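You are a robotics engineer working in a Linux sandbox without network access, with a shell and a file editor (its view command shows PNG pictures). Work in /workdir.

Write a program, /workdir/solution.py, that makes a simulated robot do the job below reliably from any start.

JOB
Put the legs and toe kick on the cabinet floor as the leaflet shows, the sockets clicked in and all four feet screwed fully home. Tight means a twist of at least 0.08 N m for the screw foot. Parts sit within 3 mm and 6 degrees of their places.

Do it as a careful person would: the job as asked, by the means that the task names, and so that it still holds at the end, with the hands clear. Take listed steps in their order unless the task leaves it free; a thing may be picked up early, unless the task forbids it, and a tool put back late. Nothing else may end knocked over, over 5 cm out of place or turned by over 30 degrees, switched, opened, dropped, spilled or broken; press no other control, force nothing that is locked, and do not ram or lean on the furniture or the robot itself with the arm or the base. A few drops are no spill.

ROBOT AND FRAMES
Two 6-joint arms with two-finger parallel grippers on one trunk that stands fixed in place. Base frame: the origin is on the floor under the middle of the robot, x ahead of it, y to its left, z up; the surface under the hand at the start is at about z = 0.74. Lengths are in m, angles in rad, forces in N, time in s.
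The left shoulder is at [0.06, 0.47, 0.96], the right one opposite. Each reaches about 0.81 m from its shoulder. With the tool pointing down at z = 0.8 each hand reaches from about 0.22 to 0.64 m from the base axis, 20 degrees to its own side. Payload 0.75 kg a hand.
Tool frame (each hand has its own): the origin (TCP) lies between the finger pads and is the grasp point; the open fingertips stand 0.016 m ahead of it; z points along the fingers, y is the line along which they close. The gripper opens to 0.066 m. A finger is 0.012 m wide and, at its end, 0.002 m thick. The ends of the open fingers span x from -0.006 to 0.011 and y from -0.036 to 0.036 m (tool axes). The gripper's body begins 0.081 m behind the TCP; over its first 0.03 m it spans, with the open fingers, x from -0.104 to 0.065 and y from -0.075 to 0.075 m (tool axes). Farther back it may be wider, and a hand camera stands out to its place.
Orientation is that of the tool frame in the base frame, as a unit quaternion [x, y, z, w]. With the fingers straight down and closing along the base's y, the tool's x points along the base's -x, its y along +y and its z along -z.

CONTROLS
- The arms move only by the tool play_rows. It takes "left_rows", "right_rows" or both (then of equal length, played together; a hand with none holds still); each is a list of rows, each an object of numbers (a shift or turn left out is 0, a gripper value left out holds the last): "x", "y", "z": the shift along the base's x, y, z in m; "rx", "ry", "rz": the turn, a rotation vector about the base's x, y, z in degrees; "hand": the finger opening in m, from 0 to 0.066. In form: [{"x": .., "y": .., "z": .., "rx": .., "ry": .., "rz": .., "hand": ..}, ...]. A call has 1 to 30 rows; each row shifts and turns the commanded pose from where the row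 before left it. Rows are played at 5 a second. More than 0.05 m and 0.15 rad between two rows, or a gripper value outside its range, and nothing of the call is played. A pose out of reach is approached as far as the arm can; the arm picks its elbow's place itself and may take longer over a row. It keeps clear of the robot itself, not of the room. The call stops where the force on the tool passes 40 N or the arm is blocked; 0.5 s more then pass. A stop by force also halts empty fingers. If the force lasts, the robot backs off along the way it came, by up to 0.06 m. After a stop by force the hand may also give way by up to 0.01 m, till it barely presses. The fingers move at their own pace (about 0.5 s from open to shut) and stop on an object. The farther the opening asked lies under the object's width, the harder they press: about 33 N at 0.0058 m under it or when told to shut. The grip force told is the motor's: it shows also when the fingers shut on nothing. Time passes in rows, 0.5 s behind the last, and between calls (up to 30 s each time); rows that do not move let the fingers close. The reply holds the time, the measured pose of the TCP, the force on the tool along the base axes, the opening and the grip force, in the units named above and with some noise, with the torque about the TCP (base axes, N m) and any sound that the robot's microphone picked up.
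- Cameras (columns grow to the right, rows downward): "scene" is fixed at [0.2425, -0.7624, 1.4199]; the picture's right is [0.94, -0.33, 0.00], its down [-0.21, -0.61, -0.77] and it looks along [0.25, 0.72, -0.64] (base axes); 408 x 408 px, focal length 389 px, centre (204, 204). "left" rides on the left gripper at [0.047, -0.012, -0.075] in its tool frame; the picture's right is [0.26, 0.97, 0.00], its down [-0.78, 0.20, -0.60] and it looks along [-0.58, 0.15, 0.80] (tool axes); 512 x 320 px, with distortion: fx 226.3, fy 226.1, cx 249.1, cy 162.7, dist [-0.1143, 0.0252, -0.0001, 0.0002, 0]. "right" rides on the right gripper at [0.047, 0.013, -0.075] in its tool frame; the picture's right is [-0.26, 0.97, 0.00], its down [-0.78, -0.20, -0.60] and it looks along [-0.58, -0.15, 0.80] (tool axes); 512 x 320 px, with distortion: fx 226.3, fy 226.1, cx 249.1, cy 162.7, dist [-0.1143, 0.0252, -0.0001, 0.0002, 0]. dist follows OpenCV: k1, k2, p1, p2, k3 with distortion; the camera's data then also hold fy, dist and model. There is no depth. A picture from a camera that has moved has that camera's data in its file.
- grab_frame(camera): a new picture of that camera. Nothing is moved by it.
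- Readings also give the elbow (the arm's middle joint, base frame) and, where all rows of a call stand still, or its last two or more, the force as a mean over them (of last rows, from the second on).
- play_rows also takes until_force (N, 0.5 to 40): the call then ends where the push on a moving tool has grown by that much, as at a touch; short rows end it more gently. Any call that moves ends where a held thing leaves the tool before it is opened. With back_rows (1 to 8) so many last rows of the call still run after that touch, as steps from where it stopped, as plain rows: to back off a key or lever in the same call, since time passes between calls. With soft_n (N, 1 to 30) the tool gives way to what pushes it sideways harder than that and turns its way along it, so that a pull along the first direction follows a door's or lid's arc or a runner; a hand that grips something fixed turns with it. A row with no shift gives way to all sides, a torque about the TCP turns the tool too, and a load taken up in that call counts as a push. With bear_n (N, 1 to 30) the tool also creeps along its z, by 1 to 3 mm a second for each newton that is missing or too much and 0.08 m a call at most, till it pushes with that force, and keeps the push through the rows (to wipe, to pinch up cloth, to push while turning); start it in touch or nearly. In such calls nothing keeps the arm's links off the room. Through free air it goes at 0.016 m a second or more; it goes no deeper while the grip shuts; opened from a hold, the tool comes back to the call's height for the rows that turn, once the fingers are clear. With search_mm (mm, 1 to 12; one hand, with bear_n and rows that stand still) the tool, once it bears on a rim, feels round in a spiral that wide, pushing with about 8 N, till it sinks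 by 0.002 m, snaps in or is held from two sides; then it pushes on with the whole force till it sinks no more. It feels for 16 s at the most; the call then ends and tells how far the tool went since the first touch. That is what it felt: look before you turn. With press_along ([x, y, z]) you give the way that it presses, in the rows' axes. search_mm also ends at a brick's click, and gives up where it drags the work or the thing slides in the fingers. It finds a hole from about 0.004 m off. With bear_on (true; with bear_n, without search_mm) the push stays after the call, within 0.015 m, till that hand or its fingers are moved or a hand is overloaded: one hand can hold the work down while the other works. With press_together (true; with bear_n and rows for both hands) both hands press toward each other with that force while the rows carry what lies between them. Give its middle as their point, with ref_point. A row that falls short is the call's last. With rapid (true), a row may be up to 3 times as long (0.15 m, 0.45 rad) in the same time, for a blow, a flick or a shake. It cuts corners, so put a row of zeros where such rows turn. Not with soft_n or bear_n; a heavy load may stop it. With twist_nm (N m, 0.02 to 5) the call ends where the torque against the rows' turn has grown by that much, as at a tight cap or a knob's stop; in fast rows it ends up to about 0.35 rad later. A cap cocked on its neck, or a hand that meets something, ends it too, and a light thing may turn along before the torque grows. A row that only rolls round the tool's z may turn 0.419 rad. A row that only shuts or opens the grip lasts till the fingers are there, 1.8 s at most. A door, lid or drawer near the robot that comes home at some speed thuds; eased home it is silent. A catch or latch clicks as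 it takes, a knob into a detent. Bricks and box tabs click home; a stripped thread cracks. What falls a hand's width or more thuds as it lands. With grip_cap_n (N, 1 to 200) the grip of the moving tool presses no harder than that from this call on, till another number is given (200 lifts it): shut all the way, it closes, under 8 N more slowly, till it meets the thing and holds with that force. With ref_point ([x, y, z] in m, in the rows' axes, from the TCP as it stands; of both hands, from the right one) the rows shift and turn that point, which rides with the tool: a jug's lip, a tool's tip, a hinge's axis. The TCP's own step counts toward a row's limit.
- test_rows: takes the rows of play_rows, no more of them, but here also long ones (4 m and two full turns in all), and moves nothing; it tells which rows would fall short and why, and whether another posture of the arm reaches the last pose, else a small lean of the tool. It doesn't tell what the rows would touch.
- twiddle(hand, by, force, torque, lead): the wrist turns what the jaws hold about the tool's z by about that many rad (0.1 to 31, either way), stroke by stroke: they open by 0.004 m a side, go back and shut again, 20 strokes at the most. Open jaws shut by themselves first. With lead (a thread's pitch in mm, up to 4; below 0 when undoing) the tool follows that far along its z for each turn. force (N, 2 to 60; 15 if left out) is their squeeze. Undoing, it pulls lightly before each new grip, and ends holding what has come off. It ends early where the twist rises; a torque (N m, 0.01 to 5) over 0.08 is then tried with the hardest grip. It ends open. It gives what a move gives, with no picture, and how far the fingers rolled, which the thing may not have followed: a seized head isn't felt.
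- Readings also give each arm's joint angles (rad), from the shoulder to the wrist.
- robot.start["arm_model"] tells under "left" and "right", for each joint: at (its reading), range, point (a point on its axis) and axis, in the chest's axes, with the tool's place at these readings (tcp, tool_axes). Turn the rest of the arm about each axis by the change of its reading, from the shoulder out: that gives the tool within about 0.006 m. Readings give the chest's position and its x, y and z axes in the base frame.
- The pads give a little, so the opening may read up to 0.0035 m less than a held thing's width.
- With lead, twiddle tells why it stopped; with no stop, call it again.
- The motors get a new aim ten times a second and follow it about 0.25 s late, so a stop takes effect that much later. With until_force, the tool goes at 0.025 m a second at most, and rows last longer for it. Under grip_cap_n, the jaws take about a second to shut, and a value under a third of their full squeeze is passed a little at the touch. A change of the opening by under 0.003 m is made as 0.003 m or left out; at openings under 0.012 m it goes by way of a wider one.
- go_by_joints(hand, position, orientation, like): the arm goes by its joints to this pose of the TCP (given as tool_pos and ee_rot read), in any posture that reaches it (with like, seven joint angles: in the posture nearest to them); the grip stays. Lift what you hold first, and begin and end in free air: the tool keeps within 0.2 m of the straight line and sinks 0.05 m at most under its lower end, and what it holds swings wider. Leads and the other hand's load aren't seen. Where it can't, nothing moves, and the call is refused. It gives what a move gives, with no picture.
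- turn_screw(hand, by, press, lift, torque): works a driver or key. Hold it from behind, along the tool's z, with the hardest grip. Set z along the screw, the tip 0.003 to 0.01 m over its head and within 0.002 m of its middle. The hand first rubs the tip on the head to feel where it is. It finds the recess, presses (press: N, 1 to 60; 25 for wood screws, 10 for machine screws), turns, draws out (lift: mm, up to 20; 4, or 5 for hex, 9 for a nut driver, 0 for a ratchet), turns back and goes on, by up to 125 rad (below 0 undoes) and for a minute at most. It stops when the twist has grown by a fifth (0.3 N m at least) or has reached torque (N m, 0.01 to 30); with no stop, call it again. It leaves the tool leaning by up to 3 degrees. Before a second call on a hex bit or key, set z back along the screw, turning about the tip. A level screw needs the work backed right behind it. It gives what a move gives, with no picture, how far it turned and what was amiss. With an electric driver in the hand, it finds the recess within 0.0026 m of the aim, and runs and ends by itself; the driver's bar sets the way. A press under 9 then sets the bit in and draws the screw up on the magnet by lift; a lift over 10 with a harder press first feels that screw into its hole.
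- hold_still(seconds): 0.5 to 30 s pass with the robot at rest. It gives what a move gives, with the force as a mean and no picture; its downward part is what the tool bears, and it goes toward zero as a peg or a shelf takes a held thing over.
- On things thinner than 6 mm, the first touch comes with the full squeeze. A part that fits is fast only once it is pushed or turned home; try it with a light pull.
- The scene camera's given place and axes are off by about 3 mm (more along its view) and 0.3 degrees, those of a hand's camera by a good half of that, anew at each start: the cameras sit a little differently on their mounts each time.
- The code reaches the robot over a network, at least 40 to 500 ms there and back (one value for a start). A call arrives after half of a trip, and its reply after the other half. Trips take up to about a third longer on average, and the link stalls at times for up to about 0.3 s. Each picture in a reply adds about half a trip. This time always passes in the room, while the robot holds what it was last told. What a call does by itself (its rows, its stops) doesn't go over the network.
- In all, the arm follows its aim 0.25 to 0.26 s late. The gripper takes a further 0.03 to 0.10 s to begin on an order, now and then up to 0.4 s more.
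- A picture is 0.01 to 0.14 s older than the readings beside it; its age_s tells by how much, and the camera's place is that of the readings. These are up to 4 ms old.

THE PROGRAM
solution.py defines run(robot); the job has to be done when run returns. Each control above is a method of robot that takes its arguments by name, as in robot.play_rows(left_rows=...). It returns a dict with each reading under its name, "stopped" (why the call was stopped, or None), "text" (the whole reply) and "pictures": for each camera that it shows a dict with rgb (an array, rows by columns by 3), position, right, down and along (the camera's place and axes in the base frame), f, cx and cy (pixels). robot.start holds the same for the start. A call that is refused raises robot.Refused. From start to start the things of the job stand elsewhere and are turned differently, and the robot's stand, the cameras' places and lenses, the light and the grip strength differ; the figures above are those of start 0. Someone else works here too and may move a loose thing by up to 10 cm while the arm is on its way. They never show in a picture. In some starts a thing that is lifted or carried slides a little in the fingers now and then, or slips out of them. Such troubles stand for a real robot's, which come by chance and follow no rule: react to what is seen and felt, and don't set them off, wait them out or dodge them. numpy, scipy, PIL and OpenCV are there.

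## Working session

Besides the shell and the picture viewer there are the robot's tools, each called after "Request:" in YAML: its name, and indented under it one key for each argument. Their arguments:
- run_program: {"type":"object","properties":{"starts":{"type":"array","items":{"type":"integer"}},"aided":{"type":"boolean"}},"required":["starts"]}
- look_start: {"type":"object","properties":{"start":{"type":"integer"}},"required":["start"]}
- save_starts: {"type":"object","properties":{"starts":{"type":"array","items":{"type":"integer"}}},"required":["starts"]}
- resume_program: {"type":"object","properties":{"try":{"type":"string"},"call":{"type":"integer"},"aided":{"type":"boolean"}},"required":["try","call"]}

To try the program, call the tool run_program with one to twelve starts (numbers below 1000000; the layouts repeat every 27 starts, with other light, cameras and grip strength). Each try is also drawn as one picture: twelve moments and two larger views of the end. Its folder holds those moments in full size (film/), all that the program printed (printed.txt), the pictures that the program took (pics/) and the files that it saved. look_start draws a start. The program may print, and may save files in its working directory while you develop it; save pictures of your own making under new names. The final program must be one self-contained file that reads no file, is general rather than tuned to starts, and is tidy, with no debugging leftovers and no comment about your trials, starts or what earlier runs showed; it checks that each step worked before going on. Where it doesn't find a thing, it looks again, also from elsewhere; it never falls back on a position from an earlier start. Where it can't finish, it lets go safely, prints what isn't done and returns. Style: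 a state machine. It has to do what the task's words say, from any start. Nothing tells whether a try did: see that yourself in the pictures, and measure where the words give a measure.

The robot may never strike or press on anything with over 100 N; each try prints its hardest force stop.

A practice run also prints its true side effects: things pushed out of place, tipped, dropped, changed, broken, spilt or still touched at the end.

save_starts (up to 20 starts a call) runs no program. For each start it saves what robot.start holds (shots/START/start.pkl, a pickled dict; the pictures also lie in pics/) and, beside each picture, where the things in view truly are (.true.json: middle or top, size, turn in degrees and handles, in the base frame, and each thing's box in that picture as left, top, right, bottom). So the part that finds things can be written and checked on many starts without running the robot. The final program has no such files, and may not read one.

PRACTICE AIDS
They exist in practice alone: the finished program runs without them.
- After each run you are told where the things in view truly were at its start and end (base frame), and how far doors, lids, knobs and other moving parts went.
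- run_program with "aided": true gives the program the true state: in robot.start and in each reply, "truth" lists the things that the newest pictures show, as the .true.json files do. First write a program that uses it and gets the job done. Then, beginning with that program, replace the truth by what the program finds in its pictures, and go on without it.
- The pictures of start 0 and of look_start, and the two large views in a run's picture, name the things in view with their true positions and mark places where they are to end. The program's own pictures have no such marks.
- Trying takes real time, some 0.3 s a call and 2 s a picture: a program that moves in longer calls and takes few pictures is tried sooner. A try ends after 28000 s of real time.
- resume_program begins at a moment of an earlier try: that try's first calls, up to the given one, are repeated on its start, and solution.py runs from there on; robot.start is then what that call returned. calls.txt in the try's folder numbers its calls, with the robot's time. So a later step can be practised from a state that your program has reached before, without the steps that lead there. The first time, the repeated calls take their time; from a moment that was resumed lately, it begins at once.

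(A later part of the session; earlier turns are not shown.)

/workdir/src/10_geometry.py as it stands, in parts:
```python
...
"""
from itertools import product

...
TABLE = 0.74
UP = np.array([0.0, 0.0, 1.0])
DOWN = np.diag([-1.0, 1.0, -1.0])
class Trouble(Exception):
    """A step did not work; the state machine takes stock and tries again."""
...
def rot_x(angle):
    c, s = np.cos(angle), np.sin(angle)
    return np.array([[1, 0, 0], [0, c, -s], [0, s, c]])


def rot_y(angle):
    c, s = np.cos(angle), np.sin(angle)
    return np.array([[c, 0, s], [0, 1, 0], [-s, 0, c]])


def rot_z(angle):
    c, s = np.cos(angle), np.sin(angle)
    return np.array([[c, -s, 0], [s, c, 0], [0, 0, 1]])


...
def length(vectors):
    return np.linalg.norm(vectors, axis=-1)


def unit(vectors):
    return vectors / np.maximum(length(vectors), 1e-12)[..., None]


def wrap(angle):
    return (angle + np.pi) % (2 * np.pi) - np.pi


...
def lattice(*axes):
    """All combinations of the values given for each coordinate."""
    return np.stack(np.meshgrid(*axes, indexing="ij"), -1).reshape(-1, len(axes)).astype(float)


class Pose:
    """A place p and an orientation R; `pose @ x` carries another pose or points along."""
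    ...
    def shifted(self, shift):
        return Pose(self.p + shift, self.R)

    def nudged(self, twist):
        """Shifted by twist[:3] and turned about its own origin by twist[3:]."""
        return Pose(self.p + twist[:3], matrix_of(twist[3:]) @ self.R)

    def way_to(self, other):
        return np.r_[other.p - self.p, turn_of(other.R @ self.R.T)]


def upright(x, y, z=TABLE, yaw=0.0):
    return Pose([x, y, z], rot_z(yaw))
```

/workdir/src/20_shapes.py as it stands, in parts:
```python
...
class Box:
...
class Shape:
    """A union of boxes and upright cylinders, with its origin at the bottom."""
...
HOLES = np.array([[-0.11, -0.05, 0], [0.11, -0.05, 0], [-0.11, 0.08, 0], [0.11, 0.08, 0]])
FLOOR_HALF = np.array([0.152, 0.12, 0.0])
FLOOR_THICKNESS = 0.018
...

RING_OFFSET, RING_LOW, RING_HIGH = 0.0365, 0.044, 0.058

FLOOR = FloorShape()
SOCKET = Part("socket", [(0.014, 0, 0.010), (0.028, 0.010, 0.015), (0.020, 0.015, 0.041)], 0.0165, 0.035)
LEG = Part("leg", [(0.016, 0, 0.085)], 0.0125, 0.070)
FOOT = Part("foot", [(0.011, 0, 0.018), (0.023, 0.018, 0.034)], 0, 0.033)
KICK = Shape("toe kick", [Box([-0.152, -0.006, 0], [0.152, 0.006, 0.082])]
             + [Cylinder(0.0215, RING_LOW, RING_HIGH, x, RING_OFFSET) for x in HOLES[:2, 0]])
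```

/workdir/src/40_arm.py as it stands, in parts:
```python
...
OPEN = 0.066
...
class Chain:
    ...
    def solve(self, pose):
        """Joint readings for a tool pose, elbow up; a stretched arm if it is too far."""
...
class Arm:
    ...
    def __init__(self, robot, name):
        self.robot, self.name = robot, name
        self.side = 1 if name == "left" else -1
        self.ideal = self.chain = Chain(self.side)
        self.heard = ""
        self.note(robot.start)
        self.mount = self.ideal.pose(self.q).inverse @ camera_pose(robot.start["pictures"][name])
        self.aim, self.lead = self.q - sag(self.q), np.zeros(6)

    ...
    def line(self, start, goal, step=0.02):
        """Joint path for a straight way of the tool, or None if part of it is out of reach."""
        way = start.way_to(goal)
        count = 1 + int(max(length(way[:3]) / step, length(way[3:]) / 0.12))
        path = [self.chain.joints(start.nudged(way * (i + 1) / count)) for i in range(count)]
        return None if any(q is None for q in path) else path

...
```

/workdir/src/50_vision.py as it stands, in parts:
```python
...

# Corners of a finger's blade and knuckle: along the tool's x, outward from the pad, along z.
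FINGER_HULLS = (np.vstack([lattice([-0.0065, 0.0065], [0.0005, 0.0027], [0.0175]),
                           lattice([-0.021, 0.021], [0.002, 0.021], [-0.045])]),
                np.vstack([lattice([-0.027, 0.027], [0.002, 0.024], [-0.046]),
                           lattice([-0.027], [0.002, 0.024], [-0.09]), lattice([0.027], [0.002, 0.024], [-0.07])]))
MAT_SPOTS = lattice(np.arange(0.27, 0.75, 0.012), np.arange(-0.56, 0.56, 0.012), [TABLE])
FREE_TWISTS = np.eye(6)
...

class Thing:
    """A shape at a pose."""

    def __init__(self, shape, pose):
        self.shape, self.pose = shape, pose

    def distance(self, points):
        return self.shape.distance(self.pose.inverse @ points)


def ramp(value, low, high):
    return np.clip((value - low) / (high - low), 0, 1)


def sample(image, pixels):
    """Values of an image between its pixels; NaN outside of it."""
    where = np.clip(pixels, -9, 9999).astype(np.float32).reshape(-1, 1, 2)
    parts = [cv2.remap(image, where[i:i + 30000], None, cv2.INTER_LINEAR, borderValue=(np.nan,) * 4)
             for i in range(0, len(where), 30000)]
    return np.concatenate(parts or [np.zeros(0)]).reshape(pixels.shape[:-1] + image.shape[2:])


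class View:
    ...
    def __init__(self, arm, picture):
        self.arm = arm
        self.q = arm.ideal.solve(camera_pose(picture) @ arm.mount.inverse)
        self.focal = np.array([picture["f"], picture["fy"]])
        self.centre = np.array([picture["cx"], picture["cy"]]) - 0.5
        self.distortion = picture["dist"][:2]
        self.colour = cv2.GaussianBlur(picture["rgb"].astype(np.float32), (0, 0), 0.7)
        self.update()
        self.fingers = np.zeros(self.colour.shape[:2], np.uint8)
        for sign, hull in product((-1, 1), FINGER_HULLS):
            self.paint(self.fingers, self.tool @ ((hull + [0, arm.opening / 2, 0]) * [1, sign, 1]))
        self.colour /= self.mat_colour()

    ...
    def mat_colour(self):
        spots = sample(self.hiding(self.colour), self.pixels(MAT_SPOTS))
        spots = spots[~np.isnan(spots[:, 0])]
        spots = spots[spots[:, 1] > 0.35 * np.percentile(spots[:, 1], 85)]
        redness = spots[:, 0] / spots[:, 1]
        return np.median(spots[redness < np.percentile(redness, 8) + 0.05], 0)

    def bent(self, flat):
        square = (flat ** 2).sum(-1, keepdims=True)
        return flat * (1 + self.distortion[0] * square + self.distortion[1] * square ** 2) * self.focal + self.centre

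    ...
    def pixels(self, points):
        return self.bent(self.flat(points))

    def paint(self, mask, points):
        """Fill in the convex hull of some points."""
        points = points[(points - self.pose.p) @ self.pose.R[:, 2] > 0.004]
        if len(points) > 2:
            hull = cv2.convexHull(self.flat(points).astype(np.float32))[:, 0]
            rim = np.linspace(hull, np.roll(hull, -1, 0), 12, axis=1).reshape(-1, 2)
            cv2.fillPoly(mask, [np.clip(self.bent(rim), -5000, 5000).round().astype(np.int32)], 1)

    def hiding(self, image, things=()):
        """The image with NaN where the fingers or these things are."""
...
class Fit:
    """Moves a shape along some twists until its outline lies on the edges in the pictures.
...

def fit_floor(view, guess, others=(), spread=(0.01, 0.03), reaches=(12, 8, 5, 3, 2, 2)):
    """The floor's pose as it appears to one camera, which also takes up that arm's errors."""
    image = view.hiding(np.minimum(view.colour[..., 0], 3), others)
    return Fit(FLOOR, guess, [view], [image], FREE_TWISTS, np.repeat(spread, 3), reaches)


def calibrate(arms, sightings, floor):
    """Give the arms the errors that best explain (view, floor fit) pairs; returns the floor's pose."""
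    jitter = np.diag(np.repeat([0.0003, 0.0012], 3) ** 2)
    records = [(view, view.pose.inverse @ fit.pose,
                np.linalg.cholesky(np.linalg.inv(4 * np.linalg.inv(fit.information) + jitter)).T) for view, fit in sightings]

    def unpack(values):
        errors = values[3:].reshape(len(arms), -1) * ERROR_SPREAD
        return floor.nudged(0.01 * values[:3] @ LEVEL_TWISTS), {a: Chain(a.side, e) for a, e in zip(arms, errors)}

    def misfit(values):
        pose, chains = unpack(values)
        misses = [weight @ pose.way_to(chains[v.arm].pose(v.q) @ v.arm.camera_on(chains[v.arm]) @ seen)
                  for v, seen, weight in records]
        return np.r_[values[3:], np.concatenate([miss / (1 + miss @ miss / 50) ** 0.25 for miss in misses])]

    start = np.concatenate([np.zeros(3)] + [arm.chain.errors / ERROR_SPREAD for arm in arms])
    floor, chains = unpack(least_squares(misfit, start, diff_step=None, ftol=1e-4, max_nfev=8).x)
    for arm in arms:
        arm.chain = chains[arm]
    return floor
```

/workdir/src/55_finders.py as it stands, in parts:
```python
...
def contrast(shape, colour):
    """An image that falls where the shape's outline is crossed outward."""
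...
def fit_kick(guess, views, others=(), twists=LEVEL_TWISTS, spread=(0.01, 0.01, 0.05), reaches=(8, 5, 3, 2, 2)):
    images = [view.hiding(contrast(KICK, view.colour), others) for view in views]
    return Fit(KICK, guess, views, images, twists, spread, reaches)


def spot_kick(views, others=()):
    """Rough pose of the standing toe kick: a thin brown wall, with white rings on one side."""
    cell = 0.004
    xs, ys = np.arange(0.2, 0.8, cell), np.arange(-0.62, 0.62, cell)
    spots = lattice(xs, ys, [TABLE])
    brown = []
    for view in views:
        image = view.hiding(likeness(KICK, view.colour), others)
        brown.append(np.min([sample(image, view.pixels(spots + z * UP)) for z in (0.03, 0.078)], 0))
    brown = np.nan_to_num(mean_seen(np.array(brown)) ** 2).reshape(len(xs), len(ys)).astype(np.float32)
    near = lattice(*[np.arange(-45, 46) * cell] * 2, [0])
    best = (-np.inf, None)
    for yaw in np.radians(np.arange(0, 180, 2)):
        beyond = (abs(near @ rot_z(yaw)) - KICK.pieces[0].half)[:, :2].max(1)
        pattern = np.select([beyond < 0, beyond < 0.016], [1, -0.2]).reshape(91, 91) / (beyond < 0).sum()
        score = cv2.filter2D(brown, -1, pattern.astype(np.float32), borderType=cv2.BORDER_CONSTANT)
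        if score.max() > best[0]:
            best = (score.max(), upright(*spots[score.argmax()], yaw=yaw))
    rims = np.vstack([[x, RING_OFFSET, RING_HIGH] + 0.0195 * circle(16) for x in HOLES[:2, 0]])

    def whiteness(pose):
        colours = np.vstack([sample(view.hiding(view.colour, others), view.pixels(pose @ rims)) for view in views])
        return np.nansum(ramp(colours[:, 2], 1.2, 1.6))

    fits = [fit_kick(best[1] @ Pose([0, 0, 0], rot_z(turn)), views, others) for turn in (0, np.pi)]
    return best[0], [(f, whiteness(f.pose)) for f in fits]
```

```bash
cd /workdir; python - <<'E'
s=open('src/20_shapes.py').read()
s=s.replace('''RING_OFFSET, RING_LOW''','''class Taper:
    """The hull between two sets of corners; it only serves as something that moves."""

    def __init__(self, first, second):
        self.skin = np.linspace(first, second, 7).reshape(-1, 3)


def fingers(opening):
    """Blade and knuckle of both fingers, in the tool frame."""
    def section(half_width, inner, outer, z, sign):
        return lattice([-half_width, 0, half_width], sign * (opening / 2 + np.array([inner, outer])), [z])

    return [Taper(section(*first, sign), section(*second, sign)) for sign in (-1, 1) for first, second in (
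        ((0.0065, 0.0005, 0.0027, 0.0172), (0.021, 0.002, 0.021, -0.045)),
        ((0.027, 0.002, 0.024, -0.046), (0.027, 0.002, 0.024, -0.08)))]


@lru_cache
def hand_shape(opening):
    return Shape("hand", fingers(opening) + [
        Box([-0.025, -0.075, -0.1], [0.025, 0.075, -0.078]), Box([0.03, -0.035, -0.095], [0.065, 0.035, -0.072]),
        Box([-0.104, -0.025, -0.14], [-0.03, 0.025, -0.095]), Box([-0.04, -0.029, -0.23], [0.04, 0.029, -0.1])])


class Thing:
    """A shape at a pose."""

    def __init__(self, shape, pose):
        self.shape, self.pose = shape, pose

    @property
    def skin(self):
        return self.pose @ self.shape.skin

    def distance(self, points):
        return self.shape.distance(self.pose.inverse @ points)


RING_OFFSET, RING_LOW''')
s=s.rstrip('\n')+'''

# Where each kind of part ends up, over its hole in the floor's frame, and how deep it goes in.
SEAT_HEIGHT = {SOCKET: 0.008, LEG: 0.023, FOOT: 0.099}
SEAT_DEPTH = {SOCKET: 0.010, LEG: 0.026, FOOT: 0.009}
THREAD_LENGTH, THREAD_PITCH = 0.009, 0.003
KICK_SEAT = Pose([0, HOLES[0, 1] - RING_OFFSET, FLOOR_THICKNESS])


'''
open('src/20_shapes.py','w').write(s)
s=open('src/10_geometry.py').read()
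s=s.replace('from itertools import product','from enum import Enum, auto\nfrom functools import lru_cache\nfrom itertools import islice, product')
open('src/10_geometry.py','w').write(s)
s=open('src/50_vision.py').read()
a=s.index('# Corners of a finger'); b=s.index('MAT_SPOTS =')
s=s[:a]+s[b:]
a=s.index('class Thing:'); b=s.index('def ramp')
s=s[:a]+s[b:]
s=s.replace('''        for sign, hull in product((-1, 1), FINGER_HULLS):
            self.paint(self.fingers, self.tool @ ((hull + [0, arm.opening / 2, 0]) * [1, sign, 1]))
''','''        for piece in fingers(arm.opening):
            self.paint(self.fingers, self.tool @ piece.skin)
''')
a=s.index('        spots = sample(self.hiding(self.colour), self.pixels(MAT_SPOTS))'); b=s.index('    def bent')
s=s[:a]+'''        """The mat is the least red of the bright things on the table; its hue is steady for a camera."""
        spots = sample(self.hiding(self.colour), self.pixels(MAT_SPOTS)) + 0.01
        spots = spots[~np.isnan(spots[:, 0])]
        if self.arm.mat is None:
            spots = spots[spots[:, 1] > 0.35 * np.percentile(spots[:, 1], 85)]
            redness = spots[:, 0] / spots[:, 1]
            self.arm.mat = np.median(spots[redness < np.percentile(redness, 8) + 0.05], 0)
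        spots = spots / self.arm.mat
        spots = spots[(abs(spots / spots[:, 1:2] - 1).max(1) < 0.04) & (spots[:, 1] > 0.6)]
        return self.arm.mat * (np.median(spots, 0) if len(spots) > 15 else 1)

'''+s[b:]
s=s.replace('''def fit_floor(view, guess, others=(), spread=(0.01, 0.03), reaches=(12, 8, 5, 3, 2, 2)):''','''def fit_floor(view, guess, others=(), spread=(0.01, 0.01, 0.01, 0.03, 0.03, 0.03), reaches=(12, 8, 5, 3, 2, 2)):''').replace('FREE_TWISTS, np.repeat(spread, 3), reaches','FREE_TWISTS, spread, reaches').replace('diff_step=None, ','')
open('src/50_vision.py','w').write(s)
s=open('src/40_arm.py').read()
s=s.replace('''        self.heard = ""
''','''        self.heard, self.mat = "", None
        self.carried = None  # a Thing whose pose is in the tool frame
''')
open('src/40_arm.py','w').write(s)
s=open('src/55_finders.py').read()
s=s[:s.index('    fits = [fit_kick(best[1]')]+'''    fits = [fit_kick(best[1] @ Pose([0, 0, 0], rot_z(turn)), views, others) for turn in (0, np.pi)]
    fit = max(fits, key=lambda fit: whiteness(fit.pose))
    return fit.pose if fit.share > 0.5 and whiteness(fit.pose) > 10 else None


def fit_carried(view, carried):
    """Where a part sits between the pads, in the tool frame; it may have slid or turned there."""
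    x, y, z = view.tool.R.T
    image = view.hiding(contrast(carried.shape, view.colour))
    best = None
    for slide, turn in product((0, 0.006, 0.012, -0.006), (0, 0.15, -0.15, 0.3, -0.3)):
        guess = view.tool @ Pose([0, 0, slide], rot_y(turn)) @ carried.pose
        twists = np.array([[*axis, 0, 0, 0] for axis in (x, y, z)]
                          + [[*np.cross(axis, guess.p - view.tool.p), *axis] for axis in (x, y)])
        fit = Fit(carried.shape, guess, [view], [image], twists, (0.002, 0.001, 0.002, 0.01, 0.03), (10, 6, 4, 2, 2))
        if best is None or fit.share > best.share + 0.05:
            best = fit
        if best.share > 0.75:
            break
    return view.tool.inverse @ best.pose if best.share > 0.35 else None


'''
open('src/55_finders.py','w').write(s)
E
cat > src/60_plan.py <<'E'
# ---------------------------------------------------------------- planning

HOVER = 0.055          # how far the hand stands back from a grasp to look at it
EASY_REACH = 0.565     # from the shoulder, for work with the fingers straight down
LEAST_GAP = 0.006
KICK_OPENING = 0.036
TURNS = np.radians(np.arange(0, 360, 15))


class Scene:
    """What is known to be where."""

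    def __init__(self):
        self.floor = self.kick = self.rack = None
        self.loose = []
        self.placed = set()   # (part, hole) that are in their place
        self.fast = set()     # of those, the ones known to be clicked in, seated or tight
        self.kick_hung = False

    def seat(self, part, hole):
        """Where a part sits over a hole, in the floor's frame."""
        home = THREAD_LENGTH if part is FOOT and (part, hole) in self.fast else 0
        return Pose(HOLES[hole] + (SEAT_HEIGHT[part] - home) * UP)

    def mounted(self, part, hole):
        return Thing(part, self.floor.pose @ self.seat(part, hole))

    def built(self, but_hole=None):
        """All that is on the floor already."""
        things = [self.mounted(*key) for key in sorted(self.placed, key=lambda key: (key[0].name, key[1]))
                  if key[1] != but_hole]
        return things + [Thing(KICK, self.floor.pose @ KICK_SEAT)] * self.kick_hung

    def movable(self, but=None):
        return [thing for thing in self.loose + [self.kick] if thing is not None and thing is not but]

    def things(self, but=None, but_hole=None):
        return [self.floor] + self.built(but_hole) + self.movable(but)

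    def open_holes(self, part):
        return [hole for hole in range(4) if (part, hole) not in self.fast]


def gap(points, things):
    """The least distance from these points to the table and the things."""
    points = points.reshape(-1, 3)
    least, points = points[:, 2].min() - TABLE, points[points[:, 2] < TABLE + 0.17]
    for thing in things:
        near = points[length(points[:, :2] - thing.pose.p[:2]) < thing.shape.radius + 0.04]
        least = min(least, thing.distance(near).min(initial=0.04))
    return least


def backed(tool, distance=HOVER):
    return tool @ Pose([0, 0, -distance])


def reach_to(arm, points):
    return length((points - arm.chain.shoulder.p)[..., :2])


def opening_for(shape):
    return KICK_OPENING if shape is KICK else OPEN


def effort(arm, tool, opening, things, rise):
    """How awkward it is to come to a tool pose, along the fingers and from above; inf if impossible."""
    joints = [arm.chain.joints(tool)]
    if joints[0] is None:
        return np.inf
    poses = [tool, backed(tool, HOVER / 2), backed(tool), tool.shifted(rise * UP)]
    joints += [arm.chain.joints(pose) for pose in poses[2:]]
    if any(q is None for q in joints) or min(q[4] for q in joints) < 0.25:
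        return np.inf
    room = gap(np.array([pose @ hand_shape(opening).skin for pose in poses]), things)
    if room < LEAST_GAP:
        return np.inf
    q = joints[0]
    return 3 * max(0.85 - q[2], 0) + 0.3 * abs(q[3]) + 0.1 * abs(q[5]) + 100 * max(0.018 - room, 0)


def part_grasp(part, tilt=0.0):
    """A tool pose in the part's frame, the fingers tilted from its axis about their closing line."""
    return Pose(part.grip_height * UP, rot_y(-tilt) @ DOWN)


def best_turn(arm, place, grasp, things, rise=0.02, facing=None):
    """(effort, tool pose) for the best turn of a grasp about a round part's axis.

    facing is the side on which the camera is best placed.
    """
    options = []
    for turn in TURNS:
        tool = place @ Pose([0, 0, 0], rot_z(turn)) @ grasp
        cost = effort(arm, tool, OPEN, things, rise)
        options.append((cost + (0 if facing is None else 1 - facing @ tool.R[:, 0]), tool))
    return min(options, key=lambda option: option[0])


def part_picks(arms, thing, things):
    """Ways to take a standing part, as (arm, tool pose), the steepest first."""
    for tilt in np.radians([0, 15, 25, 35, 45, 55, 62]):
        for arm in sorted(arms, key=lambda arm: reach_to(arm, thing.pose.p)):
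            cost, tool = best_turn(arm, thing.pose, part_grasp(thing.shape, tilt), things)
            if cost < np.inf:
                yield arm, tool


def resting_places(scene, things):
    """Spots on the table or the floor where a small part can stand with room around it."""
    spots = lattice(np.arange(0.27, 0.59, 0.015), np.arange(-0.51, 0.52, 0.015), [TABLE])
    local = scene.floor.pose.inverse @ spots
    beyond = (abs(local) - FLOOR_HALF)[:, :2].max(1)
    on_floor = (beyond < -0.025) & (length(local[:, None] - HOLES).min(1) > 0.05)
    spots[on_floor, 2] += FLOOR_THICKNESS
    spots = spots[on_floor | (beyond > 0.045)]
    for thing in things + [scene.rack]:
        if thing is not scene.floor:
            spots = spots[np.min([thing.distance(spots + z * UP) for z in (0.002, 0.03)], 0) > 0.045]
    return spots


def plan_rest(scene, arm, thing, grasp, taker, toward, keep_out=()):
    """Where an arm should stand a part so that the taker can grasp it from straight above."""
    things = scene.things(but=thing)
    spots = resting_places(scene, things + list(keep_out))
    spots = spots[(reach_to(taker, spots) < EASY_REACH) & (reach_to(arm, spots) < EASY_REACH + 0.2 * np.sin(
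        np.arccos(abs(grasp.R[2, 2]))))]
    strain = sum(4 * abs(reach_to(a, spots) - 0.5) for a in {arm, taker})
    for spot in spots[np.argsort(length(spots - toward) + strain)][:25]:
        cost, tool = best_turn(arm, Pose(spot), grasp, things)
        if cost < 1.5 and best_turn(taker, Pose(spot), part_grasp(thing.shape), things)[0] < 1.5:
            return tool
    return None


def plan_move(scene, arms, thing, taker=None, toward=None, keep_out=()):
    """(arm, tool pose to pick, tool pose to set down) that bring a part within the taker's easy reach."""
    for arm, pick in islice(part_picks(arms, thing, scene.things(but=thing)), 4):
        rest = plan_rest(scene, arm, thing, thing.pose.inverse @ pick, taker or arm,
                         thing.pose.p if toward is None else toward, keep_out)
        if rest is not None:
            return arm, pick, rest
    return None


def in_the_way(scene, arms, thing):
    """The loose things that keep the hands from a part, and the room that a hand needs there."""
    for arm, tool in part_picks(arms, thing, [scene.floor] + scene.built()):
        hands = [Thing(hand_shape(OPEN), pose) for pose in (tool, backed(tool))]
        points = np.array([hand.skin for hand in hands])
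        room = Thing(Shape("room", [Box(points.min((0, 1)), points.max((0, 1)))]), Pose([0, 0, 0]))
        return [other for other in scene.movable(but=thing) if gap(points, [other]) < LEAST_GAP], [room]
    return [], []


def worst_reach(arms, floor):
    return np.min([reach_to(arm, floor @ HOLES) for arm in arms], 0).max()


def floor_way(start, goal):
    """Poses of the floor on its way to a goal: first slid, then turned."""
    way = start.way_to(goal)
    slides = np.linspace(0, 1, 2 + int(length(way[:3]) / 0.01))[1:]
    turns = np.linspace(0, 1, 2 + int(length(way[3:]) / 0.05))[1:]
    return [start.nudged(way * np.repeat([a, b], 3)) for a, b in [(a, 0) for a in slides] + [(1, b) for b in turns]]


def plan_floor(scene, arms):
    """(way, things that block it) to a pose of the floor where all of its holes are in easy reach."""
    start, options = scene.floor.pose, []
    for x, y, lean, yaw in product(np.arange(0.35, 0.42, 0.01), np.arange(-0.08, 0.081, 0.01),
                                   np.radians([-10, -5, 0, 5, 10]), (-np.pi / 2, np.pi / 2)):
        goal = upright(x, y, yaw=yaw + lean)
        reach, turn = worst_reach(arms, goal), abs(wrap(goal.yaw - start.yaw))
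        if reach < EASY_REACH - 0.005:
            options.append((40 * max(reach - 0.535, 0) + 2 * length(goal.p - start.p) + turn + abs(lean) + (yaw > 0), goal))
    standing = [thing for thing in scene.movable() if thing.pose.p[2] < TABLE + 0.009] + [scene.rack]
    needed = [min(scene.floor.distance(thing.skin).min() - 0.002, 0.02) for thing in standing]
    best = (np.inf, None, None)
    for cost, goal in sorted(options, key=lambda option: option[0]):
        if cost >= best[0]:
            break
        way = floor_way(start, goal)
        blockers = [thing for thing, least in zip(standing, needed)
                    if FLOOR.distance(np.array([pose.inverse @ thing.skin for pose in way])).min() < least]
        if scene.rack not in blockers and cost + 0.6 * len(blockers) < best[0]:
            best = (cost + 0.6 * len(blockers), way, blockers)
    return best[1:]


def plan_handle(scene, arms, way):
    """(arm, hole, grasp in the floor's frame) of a socket by which the floor can be led along a way."""
    options = []
    for arm, hole, turn in product(arms, range(4), TURNS):
        if (SOCKET, hole) in scene.fast:
            grasp = scene.seat(SOCKET, hole) @ Pose([0, 0, 0], rot_z(turn)) @ part_grasp(SOCKET)
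            costs = [effort(arm, scene.floor.pose @ grasp, OPEN, scene.things(but_hole=hole), 0)]
            costs += [effort(arm, pose @ grasp, OPEN, scene.movable(), 0) for pose in way[::-3]]
            if max(costs) < np.inf:
                rolls = [arm.chain.solve(pose @ grasp)[5] for pose in [scene.floor.pose] + way]
                if abs(np.diff(rolls)).max() < 1:
                    options.append((max(costs) + 1 - unit(HOLES[hole]) @ grasp.R[:, 0], arm, hole, grasp))
    return min(options, key=lambda option: option[0])[1:] if options else None


def kick_grasp(along, tilt, flip=0.0, lean=0.0):
    """A tool pose on the board's top edge: tilted in the board's plane, leaning out of it."""
    return Pose([along, 0, KICK.height - 0.012], rot_x(lean) @ rot_y(-tilt) @ rot_z(flip) @ DOWN)


def kick_effort(arm, pose, grasp, things, rise):
    rings = Thing(Shape("rings", KICK.pieces[1:]), pose)
    tool = pose @ grasp
    body = tool @ np.vstack([piece.skin for piece in hand_shape(KICK_OPENING).pieces[4:]])
    if arm.chain.joints(tool) is None or gap(body, [Thing(KICK, pose)]) < LEAST_GAP:
        return np.inf
    return effort(arm, tool, KICK_OPENING, things + [rings], rise)


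def hanging_grasps(scene, arms):
    """(effort, arm, grasp) for the balanced grasps by which the toe kick can be lowered over the legs."""
    seat, things = scene.floor.pose @ KICK_SEAT, scene.things(but=scene.kick)
    options = [(kick_effort(arm, seat, grasp, things, 0.075) + abs(tilt), arm, grasp) for arm in arms
               for tilt, flip in product(np.radians(np.arange(-40, 41, 10)), (0, np.pi))
               for grasp in [kick_grasp(0, tilt, flip)]]
    return sorted([option for option in options if option[0] < np.inf], key=lambda option: option[0])


def plan_hanging(scene, grasps, pose):
    """The best of these (effort, arm, grasp) that also takes the toe kick from a pose."""
    things = scene.things(but=scene.kick)
    options = [(cost + kick_effort(arm, pose, grasp, things, 0.04), arm, grasp) for cost, arm, grasp in grasps]
    return min([option for option in options if option[0] < 3], key=lambda option: option[0], default=None)


def plan_kick_move(scene, arms, grasps, keep_out=()):
    """(arm, grasp, resting pose, things in the way) to stand the toe kick where it can be taken by its middle."""
    kick, fixed, picks = scene.kick, [scene.floor] + scene.built(), []
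    for arm, along, tilt, flip, lean in product(arms, (0, -0.03, 0.03, -0.06, 0.06, -0.14, 0.14),
                                                np.radians(np.arange(-60, 61, 10)), (0, np.pi),
                                                np.radians([0, -8, 8, -16, 16, -24, 24])):
        grasp = kick_grasp(along, tilt, flip, lean)
        cost = kick_effort(arm, kick.pose, grasp, fixed + scene.loose, 0.03)
        if cost < np.inf:
            picks.append((cost + 12 * abs(along) + abs(tilt) + 8 * abs(lean), arm, grasp, kick_grasp(along, tilt, flip)))
    picks = sorted(picks, key=lambda pick: pick[0])[:4]
    options = []
    for x, y, yaw in product(np.arange(0.28, 0.6, 0.015), np.arange(-0.45, 0.46, 0.03), TURNS):
        pose = upright(x, y, yaw=yaw)
        ends = pose @ KICK.skin[[0, len(KICK.pieces[0].skin) - 1]]
        reach = min(reach_to(arm, pose.p) for arm in arms)
        if ends[:, 0].min() > 0.24 and ends[:, 0].max() < 0.64 and abs(ends[:, 1]).max() < 0.57 and reach < 0.66:
            options.append((3 * length(pose.p - kick.pose.p) + 0.4 * abs(wrap(yaw - kick.pose.yaw))
                            + 8 * max(reach - 0.55, 0), pose))
    best = (np.inf,)
    for cost, pose in sorted(options, key=lambda option: option[0]):
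        if cost >= best[0]:
            break
        skin = pose @ KICK.skin
        if min(thing.distance(skin).min() for thing in [scene.floor, scene.rack, *keep_out]) < 0.016:
            continue
        blockers = [thing for thing in scene.loose if thing.distance(skin).min() < 0.02]
        others = fixed + [thing for thing in scene.loose if thing not in blockers]
        cost += 1.5 * len(blockers)
        if cost >= best[0] or min(thing.distance(skin).min() for thing in fixed) < 0.016:
            continue
        setting = [(extra - picks[0][0] + kick_effort(arm, pose, held, others, 0.06), arm, grasp, held)
                   for extra, arm, grasp, held in picks]
        extra, arm, grasp, held = min(setting, key=lambda option: option[0], default=(np.inf,) * 4)
        if cost + extra < best[0]:
            cost += extra + min([more + kick_effort(taker, pose, final, others, 0.04) for more, taker, final in grasps],
                                default=0)
            if cost < best[0]:
                best = (cost, arm, grasp, pose, blockers)
    return best[1:] or None


def route(arm, goal, body, things, margin):
    """Joint paths (up, across, down) that take the hand and its load to a goal, as low as is clear."""
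    start, chain = arm.pose, arm.chain

    def raised(pose, z):
        inward = unit((chain.shoulder.p - pose.p) * [1, 1, 0])
        for pull in np.arange(0, 0.15, 0.005):
            higher = pose.shifted(max(z - pose.p[2], 0) * UP + pull * inward)
            if chain.joints(higher) is not None:
                return higher
        return pose

    def room(path):
        return gap(np.array([chain.pose(q) @ body for q in path]), things)

    def shaft(low, high):
        return [chain.solve(low.nudged(low.way_to(high) * t)) for t in np.linspace(0, 1, 2 + int(length(high.p - low.p) / 0.02))]

    best = (-np.inf, None)
    for z in np.arange(min(start.p[2], goal.p[2]), 1.07, 0.012):
        up, down = shaft(start, raised(start, z)), shaft(goal, raised(goal, z))[::-1]
        level = list(np.linspace(up[-1], down[0], 2 + int(abs(down[0] - up[-1]).max() / 0.05)))
        spare = min(room(level) - margin, room(up) - min(margin, room(up[:1]) - 0.003),
                    room(down) - min(margin, room(down[-1:]) - 0.003))
        best = max(best, (spare, up[1:] + up[-1:] * 2 + level[1:] + level[-1:] * 2 + down[1:]), key=lambda b: b[0])
        if spare >= 0:
            break
    if best[0] < LEAST_GAP - margin:
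        raise Trouble(f"the {arm.name} hand has no clear way")
    return best[1]


E
```

```text
(no output)
```

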